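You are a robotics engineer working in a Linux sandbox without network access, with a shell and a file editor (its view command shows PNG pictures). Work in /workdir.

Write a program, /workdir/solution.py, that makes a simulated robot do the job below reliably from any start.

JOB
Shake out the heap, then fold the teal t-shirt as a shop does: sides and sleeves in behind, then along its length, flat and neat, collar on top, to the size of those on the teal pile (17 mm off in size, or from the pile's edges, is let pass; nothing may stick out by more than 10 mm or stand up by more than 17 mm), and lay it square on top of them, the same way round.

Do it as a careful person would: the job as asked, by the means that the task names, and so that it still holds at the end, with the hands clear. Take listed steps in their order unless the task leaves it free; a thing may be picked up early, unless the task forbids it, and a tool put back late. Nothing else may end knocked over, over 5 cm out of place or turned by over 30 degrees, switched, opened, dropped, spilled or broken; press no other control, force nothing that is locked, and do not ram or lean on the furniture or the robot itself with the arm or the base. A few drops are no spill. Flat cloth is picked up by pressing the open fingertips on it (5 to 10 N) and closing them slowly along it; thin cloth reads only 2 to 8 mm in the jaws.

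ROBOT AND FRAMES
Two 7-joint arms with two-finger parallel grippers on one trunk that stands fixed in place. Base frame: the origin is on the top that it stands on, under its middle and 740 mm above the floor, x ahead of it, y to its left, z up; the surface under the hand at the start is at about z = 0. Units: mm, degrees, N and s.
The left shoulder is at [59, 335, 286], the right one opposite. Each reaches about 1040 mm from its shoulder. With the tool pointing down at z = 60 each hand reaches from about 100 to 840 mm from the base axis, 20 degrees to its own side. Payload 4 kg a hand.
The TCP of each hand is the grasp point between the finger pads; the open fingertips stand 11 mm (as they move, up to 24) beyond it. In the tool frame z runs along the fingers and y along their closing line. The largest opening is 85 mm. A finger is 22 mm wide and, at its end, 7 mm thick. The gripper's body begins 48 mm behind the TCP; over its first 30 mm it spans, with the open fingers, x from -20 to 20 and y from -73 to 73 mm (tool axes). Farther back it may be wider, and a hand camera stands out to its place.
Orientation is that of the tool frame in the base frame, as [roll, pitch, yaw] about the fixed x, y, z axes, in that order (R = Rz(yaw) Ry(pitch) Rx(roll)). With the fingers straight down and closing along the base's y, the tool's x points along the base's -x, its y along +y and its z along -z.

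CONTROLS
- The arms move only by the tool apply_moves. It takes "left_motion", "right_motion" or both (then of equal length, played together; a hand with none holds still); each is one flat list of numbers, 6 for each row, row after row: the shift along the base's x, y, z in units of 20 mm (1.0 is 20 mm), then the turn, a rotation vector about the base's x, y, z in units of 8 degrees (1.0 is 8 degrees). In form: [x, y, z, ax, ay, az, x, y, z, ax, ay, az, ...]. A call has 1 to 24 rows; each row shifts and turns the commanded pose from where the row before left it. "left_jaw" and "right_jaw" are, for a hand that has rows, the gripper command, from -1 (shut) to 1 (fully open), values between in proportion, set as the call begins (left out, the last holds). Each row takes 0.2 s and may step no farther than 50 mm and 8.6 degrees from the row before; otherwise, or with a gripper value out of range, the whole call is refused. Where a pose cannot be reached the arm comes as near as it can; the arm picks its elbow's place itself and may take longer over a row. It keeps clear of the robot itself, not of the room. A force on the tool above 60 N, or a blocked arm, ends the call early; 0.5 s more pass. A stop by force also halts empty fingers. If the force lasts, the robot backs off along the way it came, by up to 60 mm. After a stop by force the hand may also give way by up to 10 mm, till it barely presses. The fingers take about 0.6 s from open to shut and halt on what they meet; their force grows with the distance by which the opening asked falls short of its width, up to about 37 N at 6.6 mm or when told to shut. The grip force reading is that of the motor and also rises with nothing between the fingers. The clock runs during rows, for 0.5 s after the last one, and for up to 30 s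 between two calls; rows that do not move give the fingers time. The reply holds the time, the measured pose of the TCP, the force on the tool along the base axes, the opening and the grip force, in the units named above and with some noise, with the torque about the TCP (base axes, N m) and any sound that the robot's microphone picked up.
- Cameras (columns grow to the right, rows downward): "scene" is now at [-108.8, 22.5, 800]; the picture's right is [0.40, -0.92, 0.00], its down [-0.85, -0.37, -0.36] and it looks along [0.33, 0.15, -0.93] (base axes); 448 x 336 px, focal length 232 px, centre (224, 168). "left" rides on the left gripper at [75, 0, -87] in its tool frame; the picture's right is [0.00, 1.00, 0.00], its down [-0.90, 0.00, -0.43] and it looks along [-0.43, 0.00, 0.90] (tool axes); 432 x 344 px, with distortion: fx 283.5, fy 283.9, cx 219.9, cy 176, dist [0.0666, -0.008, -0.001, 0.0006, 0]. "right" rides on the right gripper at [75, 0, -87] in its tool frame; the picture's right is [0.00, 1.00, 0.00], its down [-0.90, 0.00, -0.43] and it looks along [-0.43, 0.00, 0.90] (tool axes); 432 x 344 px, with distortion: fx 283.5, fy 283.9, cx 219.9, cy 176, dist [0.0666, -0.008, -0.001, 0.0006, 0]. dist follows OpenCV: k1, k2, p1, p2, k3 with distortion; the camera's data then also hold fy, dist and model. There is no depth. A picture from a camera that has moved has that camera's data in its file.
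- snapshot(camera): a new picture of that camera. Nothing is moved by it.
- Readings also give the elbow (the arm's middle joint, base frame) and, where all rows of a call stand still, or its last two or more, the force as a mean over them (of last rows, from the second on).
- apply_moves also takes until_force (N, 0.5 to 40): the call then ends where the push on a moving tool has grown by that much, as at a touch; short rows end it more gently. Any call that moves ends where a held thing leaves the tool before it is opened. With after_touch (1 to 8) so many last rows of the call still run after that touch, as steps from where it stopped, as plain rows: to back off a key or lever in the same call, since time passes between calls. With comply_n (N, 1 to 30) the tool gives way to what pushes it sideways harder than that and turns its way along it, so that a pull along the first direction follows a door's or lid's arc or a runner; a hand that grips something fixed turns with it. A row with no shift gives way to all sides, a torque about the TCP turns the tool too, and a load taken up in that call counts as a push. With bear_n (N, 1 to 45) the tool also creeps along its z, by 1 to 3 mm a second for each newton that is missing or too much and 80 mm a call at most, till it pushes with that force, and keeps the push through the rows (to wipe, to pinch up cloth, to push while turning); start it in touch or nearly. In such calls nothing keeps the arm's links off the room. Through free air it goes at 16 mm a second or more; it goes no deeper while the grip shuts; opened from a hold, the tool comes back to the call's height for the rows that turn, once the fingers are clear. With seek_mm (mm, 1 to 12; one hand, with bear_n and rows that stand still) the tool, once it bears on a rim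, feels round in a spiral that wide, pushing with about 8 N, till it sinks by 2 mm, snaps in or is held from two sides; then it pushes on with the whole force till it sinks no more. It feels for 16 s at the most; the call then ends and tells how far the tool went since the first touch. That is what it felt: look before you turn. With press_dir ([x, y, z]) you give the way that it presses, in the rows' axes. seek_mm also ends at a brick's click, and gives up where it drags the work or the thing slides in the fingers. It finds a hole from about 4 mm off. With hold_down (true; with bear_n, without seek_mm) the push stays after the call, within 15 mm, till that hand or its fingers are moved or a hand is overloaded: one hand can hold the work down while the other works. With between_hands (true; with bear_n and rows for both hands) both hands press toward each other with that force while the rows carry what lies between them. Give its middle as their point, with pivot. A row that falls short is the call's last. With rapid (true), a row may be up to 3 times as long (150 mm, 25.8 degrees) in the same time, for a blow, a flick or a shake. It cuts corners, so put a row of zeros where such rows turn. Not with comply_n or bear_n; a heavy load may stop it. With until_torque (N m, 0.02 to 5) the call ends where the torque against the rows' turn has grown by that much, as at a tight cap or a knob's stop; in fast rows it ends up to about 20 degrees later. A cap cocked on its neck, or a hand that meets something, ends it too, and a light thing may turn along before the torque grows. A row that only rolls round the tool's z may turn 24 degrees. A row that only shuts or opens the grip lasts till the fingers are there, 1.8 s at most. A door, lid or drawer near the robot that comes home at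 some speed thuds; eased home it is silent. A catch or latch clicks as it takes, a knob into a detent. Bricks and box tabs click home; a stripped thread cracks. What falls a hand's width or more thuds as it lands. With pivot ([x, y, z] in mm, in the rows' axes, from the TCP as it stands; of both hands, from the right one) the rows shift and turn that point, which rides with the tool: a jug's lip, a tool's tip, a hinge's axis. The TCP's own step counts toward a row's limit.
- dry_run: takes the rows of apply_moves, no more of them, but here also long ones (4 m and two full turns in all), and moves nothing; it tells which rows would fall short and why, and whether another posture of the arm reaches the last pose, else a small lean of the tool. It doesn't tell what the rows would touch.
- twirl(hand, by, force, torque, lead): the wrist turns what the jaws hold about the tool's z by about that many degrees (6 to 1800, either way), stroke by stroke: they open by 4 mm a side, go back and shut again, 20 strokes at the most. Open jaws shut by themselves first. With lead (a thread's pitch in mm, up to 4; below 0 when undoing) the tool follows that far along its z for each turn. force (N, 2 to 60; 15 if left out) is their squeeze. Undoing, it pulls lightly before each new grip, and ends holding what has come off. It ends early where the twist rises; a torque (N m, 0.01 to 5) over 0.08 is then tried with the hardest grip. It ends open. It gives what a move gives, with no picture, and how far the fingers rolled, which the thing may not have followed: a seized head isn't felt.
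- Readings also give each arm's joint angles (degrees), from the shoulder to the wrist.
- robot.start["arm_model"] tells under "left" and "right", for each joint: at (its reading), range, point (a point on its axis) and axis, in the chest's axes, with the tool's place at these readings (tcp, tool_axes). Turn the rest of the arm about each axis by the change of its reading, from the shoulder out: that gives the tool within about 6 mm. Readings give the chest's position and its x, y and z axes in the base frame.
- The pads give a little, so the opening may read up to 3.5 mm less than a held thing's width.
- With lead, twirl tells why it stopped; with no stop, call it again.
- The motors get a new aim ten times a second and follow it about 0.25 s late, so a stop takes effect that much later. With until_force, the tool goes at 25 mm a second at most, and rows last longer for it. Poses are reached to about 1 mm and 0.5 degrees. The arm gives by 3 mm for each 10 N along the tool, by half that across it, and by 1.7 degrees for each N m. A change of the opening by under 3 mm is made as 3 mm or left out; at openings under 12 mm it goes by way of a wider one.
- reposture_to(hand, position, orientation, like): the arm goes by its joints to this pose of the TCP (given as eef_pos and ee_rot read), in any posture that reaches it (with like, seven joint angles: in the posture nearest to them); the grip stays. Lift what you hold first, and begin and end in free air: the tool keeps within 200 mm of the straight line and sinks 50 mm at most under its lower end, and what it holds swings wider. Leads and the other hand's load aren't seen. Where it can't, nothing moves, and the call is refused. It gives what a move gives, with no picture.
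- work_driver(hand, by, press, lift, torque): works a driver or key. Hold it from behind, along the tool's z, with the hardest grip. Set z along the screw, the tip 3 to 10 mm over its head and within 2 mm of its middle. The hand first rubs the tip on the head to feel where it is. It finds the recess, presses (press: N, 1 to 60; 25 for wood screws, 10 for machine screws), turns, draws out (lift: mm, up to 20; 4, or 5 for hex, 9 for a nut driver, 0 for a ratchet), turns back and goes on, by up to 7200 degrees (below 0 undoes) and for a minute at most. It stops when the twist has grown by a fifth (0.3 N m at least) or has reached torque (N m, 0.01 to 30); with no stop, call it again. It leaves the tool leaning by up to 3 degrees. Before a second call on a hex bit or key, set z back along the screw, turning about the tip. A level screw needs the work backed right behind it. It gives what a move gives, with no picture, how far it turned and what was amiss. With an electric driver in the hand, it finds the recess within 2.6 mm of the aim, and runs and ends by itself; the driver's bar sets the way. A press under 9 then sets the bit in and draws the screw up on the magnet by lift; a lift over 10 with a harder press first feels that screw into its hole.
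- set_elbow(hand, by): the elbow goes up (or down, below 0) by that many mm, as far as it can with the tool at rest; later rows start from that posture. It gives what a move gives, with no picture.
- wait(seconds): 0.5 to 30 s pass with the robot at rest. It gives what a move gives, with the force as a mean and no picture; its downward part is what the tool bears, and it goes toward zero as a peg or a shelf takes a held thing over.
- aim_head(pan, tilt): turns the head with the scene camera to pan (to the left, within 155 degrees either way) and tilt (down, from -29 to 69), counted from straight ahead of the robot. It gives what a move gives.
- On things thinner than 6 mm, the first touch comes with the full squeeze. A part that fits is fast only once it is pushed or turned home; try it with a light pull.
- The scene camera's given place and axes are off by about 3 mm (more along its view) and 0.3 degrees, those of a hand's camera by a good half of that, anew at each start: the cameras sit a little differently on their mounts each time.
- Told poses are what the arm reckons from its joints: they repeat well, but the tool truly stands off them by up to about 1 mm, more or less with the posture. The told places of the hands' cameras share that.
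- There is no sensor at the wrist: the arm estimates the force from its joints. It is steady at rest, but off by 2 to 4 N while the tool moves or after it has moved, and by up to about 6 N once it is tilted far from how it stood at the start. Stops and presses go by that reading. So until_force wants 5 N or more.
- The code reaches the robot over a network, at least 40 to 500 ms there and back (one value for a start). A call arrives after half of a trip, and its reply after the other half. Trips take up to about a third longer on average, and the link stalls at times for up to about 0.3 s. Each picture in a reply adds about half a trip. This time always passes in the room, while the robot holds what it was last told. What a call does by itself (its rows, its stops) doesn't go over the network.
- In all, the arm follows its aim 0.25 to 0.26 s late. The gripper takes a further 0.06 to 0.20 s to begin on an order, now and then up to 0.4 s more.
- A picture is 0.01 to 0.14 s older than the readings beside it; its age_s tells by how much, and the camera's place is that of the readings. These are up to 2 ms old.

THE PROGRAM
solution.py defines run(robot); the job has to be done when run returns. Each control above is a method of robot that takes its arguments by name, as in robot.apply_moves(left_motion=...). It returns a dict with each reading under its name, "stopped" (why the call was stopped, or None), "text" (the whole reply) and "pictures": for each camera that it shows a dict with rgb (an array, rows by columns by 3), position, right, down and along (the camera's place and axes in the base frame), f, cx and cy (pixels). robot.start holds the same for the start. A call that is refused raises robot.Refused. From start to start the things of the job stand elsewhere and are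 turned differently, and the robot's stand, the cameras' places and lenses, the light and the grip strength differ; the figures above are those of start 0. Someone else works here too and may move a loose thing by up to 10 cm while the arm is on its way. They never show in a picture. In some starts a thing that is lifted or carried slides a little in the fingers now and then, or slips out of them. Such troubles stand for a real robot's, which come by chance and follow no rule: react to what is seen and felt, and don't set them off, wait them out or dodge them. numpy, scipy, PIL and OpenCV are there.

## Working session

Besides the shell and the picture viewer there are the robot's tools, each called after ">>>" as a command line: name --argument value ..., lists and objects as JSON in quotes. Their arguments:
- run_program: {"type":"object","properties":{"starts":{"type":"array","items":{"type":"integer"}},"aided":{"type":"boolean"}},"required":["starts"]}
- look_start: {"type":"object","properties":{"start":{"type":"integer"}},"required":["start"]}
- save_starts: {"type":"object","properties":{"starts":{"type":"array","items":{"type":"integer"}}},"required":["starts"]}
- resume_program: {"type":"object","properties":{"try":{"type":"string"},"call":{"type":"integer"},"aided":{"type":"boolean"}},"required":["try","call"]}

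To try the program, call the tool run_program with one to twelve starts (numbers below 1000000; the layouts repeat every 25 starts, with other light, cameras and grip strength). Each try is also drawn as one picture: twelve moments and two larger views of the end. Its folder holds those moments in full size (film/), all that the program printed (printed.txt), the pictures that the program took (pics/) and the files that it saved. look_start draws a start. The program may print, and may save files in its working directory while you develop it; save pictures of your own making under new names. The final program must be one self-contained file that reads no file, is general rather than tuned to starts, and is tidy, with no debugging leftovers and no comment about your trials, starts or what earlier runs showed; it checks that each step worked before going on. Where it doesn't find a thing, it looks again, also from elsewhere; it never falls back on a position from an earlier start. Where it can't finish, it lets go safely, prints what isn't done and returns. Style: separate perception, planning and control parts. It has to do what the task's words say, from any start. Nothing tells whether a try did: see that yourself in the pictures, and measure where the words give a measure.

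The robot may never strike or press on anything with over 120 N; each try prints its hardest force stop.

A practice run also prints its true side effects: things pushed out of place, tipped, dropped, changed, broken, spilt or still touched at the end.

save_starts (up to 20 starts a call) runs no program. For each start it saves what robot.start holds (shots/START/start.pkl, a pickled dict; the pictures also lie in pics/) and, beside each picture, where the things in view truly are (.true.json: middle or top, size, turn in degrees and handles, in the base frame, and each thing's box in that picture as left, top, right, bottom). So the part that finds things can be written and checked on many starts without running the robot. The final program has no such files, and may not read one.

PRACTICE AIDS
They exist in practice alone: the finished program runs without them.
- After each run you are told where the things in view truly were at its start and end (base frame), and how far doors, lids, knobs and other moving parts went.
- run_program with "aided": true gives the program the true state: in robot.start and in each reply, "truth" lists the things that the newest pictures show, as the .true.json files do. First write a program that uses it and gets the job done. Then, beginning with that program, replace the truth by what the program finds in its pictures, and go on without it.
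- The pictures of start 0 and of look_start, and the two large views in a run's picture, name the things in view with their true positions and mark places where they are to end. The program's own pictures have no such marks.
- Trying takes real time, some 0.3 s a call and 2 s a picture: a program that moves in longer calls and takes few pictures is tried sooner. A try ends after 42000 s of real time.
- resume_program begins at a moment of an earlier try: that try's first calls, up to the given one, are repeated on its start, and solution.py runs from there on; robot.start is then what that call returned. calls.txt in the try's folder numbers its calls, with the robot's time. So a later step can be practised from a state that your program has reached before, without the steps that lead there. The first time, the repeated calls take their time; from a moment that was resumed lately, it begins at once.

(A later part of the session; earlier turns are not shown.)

```bash
cd /workdir; ls; ls dev; ls runs | tail -20; cat dev/e23.py; wc -l dev/src/*.py solution.py
```

```text
dev
pics
runs
shots
solution.py
start0
build.sh
e0.py
e1.py
e10.py
e11.py
e12.py
e13.py
e14.py
e2.py
e20.py
e21.py
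e22.py
e23.py
e3.py
e4.py
e5.py
e6.py
e7.py
e8.py
e9.py
ed.py
geo.py
hook.py
lg.sh
lib.py
mock.py
piles.pkl
show.py
src
src_010
src_014
src_018
src_021
src_023
tl.py
tops.py
truepiles.pkl
v1.py
v2.py
v3.py
v4.py
v5.py
v6.py
v7.py
w1.py
w10.py
w2.py
w3.py
w4.py
w5.py
w6.py
w7.py
w8.py
w9.py
021_start55
021_start56
021_start57
021_start59
021_start61
021_start62
021_start63
021_start64
023_start39
023_start61
023_start62
023_start75
023_start76
023_start77
023_start78
023_start80
023_start82
023_start83
023_start85
023_start88
CAP=3.2*3600
def fail_once(what):
    f=Job.check; n=[0]
    def g(j,off,allowed,w):
        f(j,off,allowed,w)
        if w==what and not n[0]: n[0]=1; log('FORCED FAIL',w); raise Setback('forced '+w)
    Job.check=g
def mess(job,rng):
    arms=job.arms; inner=MAP_XY[grown(job.shirt,-22)]; inner=inner[(inner[:,0]>200)&(inner[:,0]<540)]
    xy=inner[rng.integers(len(inner))]; hand='left' if xy[1]>job.line else 'right'; log('MESS',xy); job.misses=1
    job.pinch(pinch_poses({hand:Pinch(xy,heading(rng.uniform(0,180)),.1)},46.,job.room)[0],46.)
    p=arms.aim[hand]; to=np.array([340,job.line])+rng.uniform(-50,50,2)
    job.carry({hand:[shifted(p,z=250.),pose(to,480.,p[3]),pose(to,rng.uniform(200,400),p[3])]})
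    job.release([hand],46.)
def main(robot):
    s=which()
    if s not in (100,102,103,105,108):
        fail_once('a lower layer shows'); return _run(robot)
    job=Job(robot); views=job.survey(); rng=np.random.default_rng(s)
    job.find_heap(views); job.insist(job.open_heap,Lay(),look=job.find_heap); job.look_at_work(); ok=True
    while True:
        try:
            if ok: mess(job,rng)
            ok=False; job.spread(job.look_round()); log('SPREAD OK'); ok=True
        except Setback as e: log('AGAIN',str(e)); job.let_go(); ok=False
    91 dev/src/a_head.py
   522 dev/src/b_see.py
   348 dev/src/c_plan.py
   189 dev/src/d_control.py
   412 dev/src/e_job.py
  1664 solution.py
  3226 total
```

>>> run_program --starts '[106,113,107,110,114,104,109,100,103,102,105,108]' --aided true

```text
start 106: the program ran to its end; ended at 795 s after 365 calls; force stops 0; side effects: kids tee is still touched; picture: runs/024_start106/film.png
truly, at the start (base frame, mm): teal t-shirt middle [243.0, 221.0, 32.0], its own corners (two of the hem, then the upper outer ends) [[169.0, 193.0, 1.0], [236.0, 222.0, 1.0], [319.0, 141.0, 1.0], [168.0, 278.0, 1.0]], the middle of its top edge [330.0, 223.0, 5.0], 21% lying open; yellow duster middle [440.0, -220.0, 20.0], its own corners [[502.0, -212.0, 1.0], [578.0, -275.0, 17.0], [341.0, -325.0, 2.0], [389.0, -129.0, 1.0]], 27% lying open; folded teal t-shirt middle [135.0, 564.0, 52.0], turned -75.0 degrees; folded teal t-shirt middle [147.0, 567.0, 31.0], turned -73.0 degrees; folded teal t-shirt middle [140.0, 572.0, 10.0], turned -76.0 degrees
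truly, at the end (base frame, mm): teal t-shirt middle [378.0, 68.0, 323.0], its own corners (two of the hem, then the upper outer ends) [[397.0, 197.0, 97.0], [347.0, -94.0, 137.0], [398.0, -116.0, 418.0], [368.0, 263.0, 419.0]], the middle of its top edge [438.0, 85.0, 350.0], 23% lying open; yellow duster middle [439.0, -221.0, 20.0], its own corners [[502.0, -212.0, 1.0], [578.0, -275.0, 17.0], [342.0, -326.0, 2.0], [390.0, -132.0, 1.0]], 27% lying open
Beginning again: forced a lower layer shows.
cap

start 113: the program ran to its end; ended at 842 s after 421 calls; force stops 0; side effects: kids tee is still touched; picture: runs/024_start113/film.png
truly, at the start (base frame, mm): teal t-shirt middle [246.0, 279.0, 32.0], its own corners (two of the hem, then the upper outer ends) [[170.0, 302.0, 1.0], [241.0, 284.0, 1.0], [258.0, 169.0, 1.0], [222.0, 370.0, 1.0]], the middle of its top edge [317.0, 227.0, 5.0], 21% lying open; folded teal t-shirt middle [125.0, 548.0, 52.0], turned -71.0 degrees; yellow duster middle [440.0, -220.0, 20.0], its own corners [[502.0, -212.0, 1.0], [578.0, -275.0, 17.0], [341.0, -325.0, 2.0], [389.0, -129.0, 1.0]], 27% lying open; folded teal t-shirt middle [128.0, 554.0, 10.0], turned -73.0 degrees
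truly, at the end (base frame, mm): teal t-shirt middle [365.0, 52.0, 7.0], its own corners (two of the hem, then the upper outer ends) [[557.0, 105.0, 23.0], [568.0, -56.0, 0.0], [273.0, -97.0, 6.0], [248.0, 127.0, 19.0]], the middle of its top edge [173.0, 93.0, 2.0], 68% lying open; yellow duster middle [440.0, -220.0, 20.0], its own corners [[502.0, -212.0, 1.0], [578.0, -275.0, 17.0], [339.0, -324.0, 2.0], [403.0, -139.0, 1.0]], 27% lying open
Beginning again: forced a lower layer shows.
cap

start 107: the program ran to its end; ended at 815 s after 384 calls; force stops 0; side effects: kids tee is still touched; picture: runs/024_start107/film.png
truly, at the start (base frame, mm): teal t-shirt middle [219.0, -14.0, 32.0], its own corners (two of the hem, then the upper outer ends) [[148.0, -50.0, 1.0], [211.0, -14.0, 1.0], [304.0, -85.0, 1.0], [138.0, 34.0, 1.0]], the middle of its top edge [305.0, -2.0, 5.0], 20% lying open; yellow duster middle [440.0, -520.0, 20.0], its own corners [[502.0, -512.0, 1.0], [578.0, -575.0, 17.0], [341.0, -625.0, 2.0], [389.0, -429.0, 1.0]], 27% lying open; folded teal t-shirt middle [237.0, 169.0, 52.0], turned -101.0 degrees; folded teal t-shirt middle [247.0, 158.0, 31.0], turned -100.0 degrees; folded teal t-shirt middle [241.0, 166.0, 10.0], turned -103.0 degrees
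truly, at the end (base frame, mm): teal t-shirt middle [329.0, -156.0, 12.0], its own corners (two of the hem, then the upper outer ends) [[443.0, -193.0, 16.0], [461.0, -329.0, 1.0], [433.0, -278.0, 15.0], [281.0, -29.0, 10.0]], the middle of its top edge [307.0, -95.0, 28.0], 34% lying open; folded teal t-shirt middle [247.0, 158.0, 31.0], turned -100.0 degrees; folded teal t-shirt middle [237.0, 169.0, 52.0], turned -101.0 degrees; folded teal t-shirt middle [241.0, 166.0, 10.0], turned -103.0 degrees; yellow duster middle [440.0, -520.0, 20.0], its own corners [[502.0, -512.0, 1.0], [578.0, -575.0, 17.0], [341.0, -625.0, 2.0], [389.0, -429.0, 1.0]], 27% lying open
Beginning again: forced a lower layer shows.
cap

start 110: the program ran to its end; ended at 843 s after 374 calls; force stops 0; side effects: kids tee is still touched; picture: runs/024_start110/film.png
truly, at the start (base frame, mm): teal t-shirt middle [221.0, 47.0, 32.0], its own corners (two of the hem, then the upper outer ends) [[144.0, 27.0, 1.0], [214.0, 49.0, 1.0], [288.0, -41.0, 1.0], [153.0, 112.0, 1.0]], the middle of its top edge [308.0, 40.0, 5.0], 21% lying open; folded teal t-shirt middle [294.0, 278.0, 52.0], turned -114.0 degrees; folded teal t-shirt middle [301.0, 274.0, 31.0], turned -113.0 degrees; folded teal t-shirt middle [297.0, 283.0, 10.0], turned -116.0 degrees; yellow duster middle [440.0, -420.0, 20.0], its own corners [[502.0, -412.0, 1.0], [578.0, -475.0, 17.0], [341.0, -525.0, 2.0], [389.0, -329.0, 1.0]], 27% lying open
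truly, at the end (base frame, mm): teal t-shirt middle [362.0, -86.0, 8.0], its own corners (two of the hem, then the upper outer ends) [[580.0, -52.0, 15.0], [568.0, -116.0, 18.0], [273.0, -122.0, 15.0], [281.0, -33.0, 24.0]], the middle of its top edge [171.0, -87.0, 2.0], 52% lying open; yellow duster middle [440.0, -420.0, 20.0], its own corners [[502.0, -412.0, 1.0], [578.0, -475.0, 17.0], [341.0, -525.0, 2.0], [389.0, -329.0, 1.0]], 27% lying open; folded teal t-shirt middle [301.0, 274.0, 31.0], turned -113.0 degrees; folded teal t-shirt middle [294.0, 278.0, 52.0], turned -114.0 degrees; folded teal t-shirt middle [297.0, 283.0, 10.0], turned -116.0 degrees
Beginning again: forced a lower layer shows.
cap

start 114: the program ran to its end; ended at 832 s after 405 calls; force stops 0; side effects: kids tee is still touched; picture: runs/024_start114/film.png
truly, at the start (base frame, mm): teal t-shirt middle [254.0, 244.0, 32.0], its own corners (two of the hem, then the upper outer ends) [[179.0, 272.0, 1.0], [249.0, 250.0, 1.0], [259.0, 134.0, 1.0], [235.0, 337.0, 1.0]], the middle of its top edge [321.0, 189.0, 5.0], 21% lying open; folded teal t-shirt middle [230.0, 592.0, 52.0], turned -59.0 degrees; folded teal t-shirt middle [239.0, 591.0, 31.0], turned -58.0 degrees; yellow duster middle [440.0, -170.0, 20.0], its own corners [[502.0, -162.0, 1.0], [578.0, -225.0, 17.0], [341.0, -275.0, 2.0], [389.0, -79.0, 1.0]], 27% lying open
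truly, at the end (base frame, mm): teal t-shirt middle [381.0, 120.0, 363.0], its own corners (two of the hem, then the upper outer ends) [[405.0, 307.0, 437.0], [436.0, 265.0, 268.0], [410.0, 20.0, 412.0], [313.0, 95.0, 203.0]], the middle of its top edge [366.0, -67.0, 389.0], 30% lying open; yellow duster middle [440.0, -170.0, 19.0], its own corners [[502.0, -162.0, 1.0], [578.0, -225.0, 17.0], [342.0, -276.0, 2.0], [409.0, -101.0, 3.0]], 27% lying open
Beginning again: forced a lower layer shows.
Beginning again: the width is off by 19 mm.
cap

start 104: the program ran to its end; ended at 921 s after 409 calls; force stops 0; side effects: kids tee is still touched; picture: runs/024_start104/film.png
truly, at the start (base frame, mm): teal t-shirt middle [151.0, 168.0, 32.0], its own corners (two of the hem, then the upper outer ends) [[74.0, 147.0, 1.0], [144.0, 170.0, 1.0], [219.0, 81.0, 1.0], [82.0, 232.0, 1.0]], the middle of its top edge [238.0, 162.0, 5.0], 21% lying open; folded teal t-shirt middle [293.0, 353.0, 52.0], turned -99.0 degrees; folded teal t-shirt middle [303.0, 344.0, 31.0], turned -98.0 degrees; folded teal t-shirt middle [297.0, 349.0, 10.0], turned -101.0 degrees
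truly, at the end (base frame, mm): teal t-shirt middle [281.0, 350.0, 76.0], its own corners (two of the hem, then the upper outer ends) [[374.0, 366.0, 71.0], [354.0, 289.0, 69.0], [318.0, 348.0, 67.0], [288.0, 351.0, 78.0]], the middle of its top edge [395.0, 337.0, 64.0], 27% lying open; folded teal t-shirt middle [294.0, 359.0, 52.0], turned -102.0 degrees; folded teal t-shirt middle [303.0, 346.0, 31.0], turned -100.0 degrees; folded teal t-shirt middle [297.0, 349.0, 10.0], turned -100.0 degrees
Beginning again: forced a lower layer shows.
cap

start 109: the program ran to its end; ended at 908 s after 411 calls; force stops 0; side effects: none; picture: runs/024_start109/film.png
truly, at the start (base frame, mm): teal t-shirt middle [259.0, 223.0, 32.0], its own corners (two of the hem, then the upper outer ends) [[181.0, 241.0, 1.0], [253.0, 228.0, 1.0], [278.0, 114.0, 1.0], [228.0, 312.0, 1.0]], the middle of its top edge [333.0, 177.0, 5.0], 20% lying open; folded teal t-shirt middle [241.0, 493.0, 52.0], turned -102.0 degrees; folded teal t-shirt middle [250.0, 483.0, 31.0], turned -101.0 degrees; folded teal t-shirt middle [245.0, 491.0, 10.0], turned -104.0 degrees; yellow duster middle [440.0, -220.0, 20.0], its own corners [[502.0, -212.0, 1.0], [578.0, -275.0, 17.0], [341.0, -325.0, 2.0], [389.0, -129.0, 1.0]], 27% lying open
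truly, at the end (base frame, mm): teal t-shirt middle [230.0, 497.0, 73.0], its own corners (two of the hem, then the upper outer ends) [[303.0, 542.0, 69.0], [318.0, 437.0, 70.0], [231.0, 442.0, 72.0], [268.0, 504.0, 72.0]], the middle of its top edge [346.0, 439.0, 62.0], 31% lying open; folded teal t-shirt middle [241.0, 493.0, 52.0], turned -102.0 degrees; folded teal t-shirt middle [250.0, 483.0, 31.0], turned -101.0 degrees; leaflet middle [537.0, -620.0, 133.0], turned -90.0 degrees; folded teal t-shirt middle [245.0, 491.0, 10.0], turned -104.0 degrees; wooden caddy middle [228.0, -675.0, 35.0], turned -90.0 degrees; sanding block middle [107.0, -475.0, 18.0], turned -90.0 degrees
Beginning again: forced a lower layer shows.
Done: the shirt lies folded on the pile.

start 100: the program ran to its end; ended at 332 s after 146 calls; force stops 0; side effects: none; picture: runs/024_start100/film.png
truly, at the start (base frame, mm): teal t-shirt middle [160.0, 76.0, 32.0], its own corners (two of the hem, then the upper outer ends) [[89.0, 40.0, 1.0], [152.0, 76.0, 1.0], [245.0, 5.0, 1.0], [79.0, 124.0, 1.0]], the middle of its top edge [246.0, 88.0, 5.0], 21% lying open; folded teal t-shirt middle [261.0, 286.0, 52.0], turned -73.0 degrees; folded teal t-shirt middle [273.0, 288.0, 31.0], turned -72.0 degrees; yellow duster middle [440.0, -420.0, 20.0], its own corners [[502.0, -412.0, 1.0], [578.0, -475.0, 17.0], [341.0, -525.0, 2.0], [389.0, -329.0, 1.0]], 27% lying open; folded teal t-shirt middle [265.0, 293.0, 10.0], turned -75.0 degrees
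truly, at the end (base frame, mm): teal t-shirt middle [411.0, -119.0, 10.0], its own corners (two of the hem, then the upper outer ends) [[526.0, -104.0, 2.0], [562.0, -140.0, 1.0], [282.0, -236.0, 2.0], [446.0, 58.0, 8.0]], the middle of its top edge [256.0, -67.0, 2.0], 56% lying open; folded teal t-shirt middle [261.0, 286.0, 52.0], turned -73.0 degrees; folded teal t-shirt middle [273.0, 288.0, 31.0], turned -72.0 degrees; yellow duster middle [440.0, -420.0, 20.0], its own corners [[502.0, -412.0, 1.0], [578.0, -475.0, 17.0], [341.0, -525.0, 2.0], [389.0, -329.0, 1.0]], 27% lying open; folded teal t-shirt middle [265.0, 293.0, 10.0], turned -75.0 degrees
failed                ~~~~~~^~~~~~~~~~~
TypeError: can't multiply sequence by non-int of type 'numpy.bool'

start 103: the program ran to its end; ended at 646 s after 329 calls; force stops 0; side effects: none; picture: runs/024_start103/film.png
truly, at the start (base frame, mm): teal t-shirt middle [235.0, 314.0, 32.0], its own corners (two of the hem, then the upper outer ends) [[156.0, 309.0, 1.0], [228.0, 318.0, 1.0], [285.0, 216.0, 1.0], [179.0, 391.0, 1.0]], the middle of its top edge [319.0, 292.0, 5.0], 20% lying open; folded teal t-shirt middle [267.0, 587.0, 52.0], turned -86.0 degrees; folded teal t-shirt middle [280.0, 590.0, 31.0], turned -84.0 degrees; yellow duster middle [440.0, -170.0, 20.0], its own corners [[502.0, -162.0, 1.0], [578.0, -225.0, 17.0], [341.0, -275.0, 2.0], [389.0, -79.0, 1.0]], 27% lying open; folded teal t-shirt middle [273.0, 593.0, 10.0], turned -87.0 degrees
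truly, at the end (base frame, mm): teal t-shirt middle [320.0, 125.0, 12.0], its own corners (two of the hem, then the upper outer ends) [[196.0, -26.0, 2.0], [252.0, -35.0, 33.0], [528.0, 109.0, 5.0], [302.0, 265.0, 10.0]], the middle of its top edge [351.0, 296.0, 2.0], 55% lying open; folded teal t-shirt middle [267.0, 587.0, 52.0], turned -86.0 degrees; folded teal t-shirt middle [280.0, 590.0, 31.0], turned -84.0 degrees; folded teal t-shirt middle [273.0, 593.0, 10.0], turned -87.0 degrees
cap

start 102: the program ran to its end; ended at 736 s after 372 calls; force stops 0; side effects: kids tee is still touched; picture: runs/024_start102/film.png
truly, at the start (base frame, mm): teal t-shirt middle [233.0, 33.0, 32.0], its own corners (two of the hem, then the upper outer ends) [[155.0, 20.0, 1.0], [226.0, 36.0, 1.0], [293.0, -59.0, 1.0], [170.0, 104.0, 1.0]], the middle of its top edge [319.0, 20.0, 5.0], 21% lying open; folded teal t-shirt middle [278.0, 344.0, 52.0], turned -95.0 degrees; folded teal t-shirt middle [289.0, 338.0, 31.0], turned -94.0 degrees; folded teal t-shirt middle [283.0, 342.0, 10.0], turned -97.0 degrees; yellow duster middle [440.0, -420.0, 20.0], its own corners [[502.0, -412.0, 1.0], [578.0, -475.0, 17.0], [341.0, -525.0, 2.0], [389.0, -329.0, 1.0]], 27% lying open
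truly, at the end (base frame, mm): teal t-shirt middle [289.0, -14.0, 16.0], its own corners (two of the hem, then the upper outer ends) [[227.0, 170.0, 10.0], [366.0, 177.0, 2.0], [331.0, 40.0, 16.0], [341.0, -144.0, 5.0]], the middle of its top edge [295.0, -164.0, 20.0], 36% lying open; folded teal t-shirt middle [289.0, 338.0, 31.0], turned -94.0 degrees; folded teal t-shirt middle [278.0, 344.0, 52.0], turned -95.0 degrees; folded teal t-shirt middle [283.0, 342.0, 10.0], turned -97.0 degrees; yellow duster middle [440.0, -420.0, 20.0], its own corners [[502.0, -412.0, 1.0], [578.0, -475.0, 17.0], [341.0, -525.0, 2.0], [389.0, -330.0, 1.0]], 27% lying open
cap

start 105: the program ran to its end; ended at 653 s after 306 calls; force stops 0; side effects: kids tee is still touched; picture: runs/024_start105/film.png
truly, at the start (base frame, mm): teal t-shirt middle [219.0, 62.0, 32.0], its own corners (two of the hem, then the upper outer ends) [[140.0, 71.0, 1.0], [213.0, 66.0, 1.0], [250.0, -44.0, 1.0], [178.0, 147.0, 1.0]], the middle of its top edge [297.0, 24.0, 5.0], 21% lying open; folded teal t-shirt middle [255.0, 320.0, 52.0], turned -85.0 degrees; folded teal t-shirt middle [268.0, 323.0, 31.0], turned -84.0 degrees; folded teal t-shirt middle [261.0, 326.0, 10.0], turned -87.0 degrees
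truly, at the end (base frame, mm): teal t-shirt middle [308.0, -10.0, 34.0], its own corners (two of the hem, then the upper outer ends) [[401.0, -46.0, 23.0], [248.0, -238.0, 68.0], [462.0, -119.0, 3.0], [264.0, 185.0, 91.0]], the middle of its top edge [391.0, 129.0, 2.0], 48% lying open; folded teal t-shirt middle [255.0, 320.0, 52.0], turned -85.0 degrees; folded teal t-shirt middle [268.0, 323.0, 31.0], turned -84.0 degrees; folded teal t-shirt middle [261.0, 326.0, 10.0], turned -87.0 degrees; yellow duster middle [440.0, -420.0, 20.0], its own corners [[502.0, -412.0, 1.0], [578.0, -475.0, 17.0], [341.0, -525.0, 2.0], [389.0, -329.0, 1.0]], 27% lying open
cap

start 108: the program ran to its end; ended at 714 s after 348 calls; force stops 0; side effects: kids tee is still touched; picture: runs/024_start108/film.png
truly, at the start (base frame, mm): teal t-shirt middle [228.0, 207.0, 32.0], its own corners (two of the hem, then the upper outer ends) [[148.0, 207.0, 1.0], [221.0, 211.0, 1.0], [272.0, 106.0, 1.0], [177.0, 287.0, 1.0]], the middle of its top edge [310.0, 180.0, 5.0], 21% lying open; folded teal t-shirt middle [249.0, 518.0, 52.0], turned -103.0 degrees; folded teal t-shirt middle [258.0, 507.0, 31.0], turned -101.0 degrees; folded teal t-shirt middle [253.0, 516.0, 10.0], turned -104.0 degrees; yellow duster middle [440.0, -220.0, 20.0], its own corners [[502.0, -212.0, 1.0], [578.0, -275.0, 17.0], [341.0, -325.0, 2.0], [389.0, -129.0, 1.0]], 27% lying open
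truly, at the end (base frame, mm): teal t-shirt middle [368.0, 78.0, 336.0], its own corners (two of the hem, then the upper outer ends) [[415.0, -112.0, 408.0], [404.0, -15.0, 238.0], [427.0, 258.0, 400.0], [319.0, 14.0, 143.0]], the middle of its top edge [356.0, 223.0, 275.0], 25% lying open; yellow duster middle [441.0, -218.0, 19.0], its own corners [[502.0, -212.0, 1.0], [578.0, -275.0, 17.0], [313.0, -309.0, 3.0], [422.0, -161.0, 1.0]], 27% lying open
cap
```

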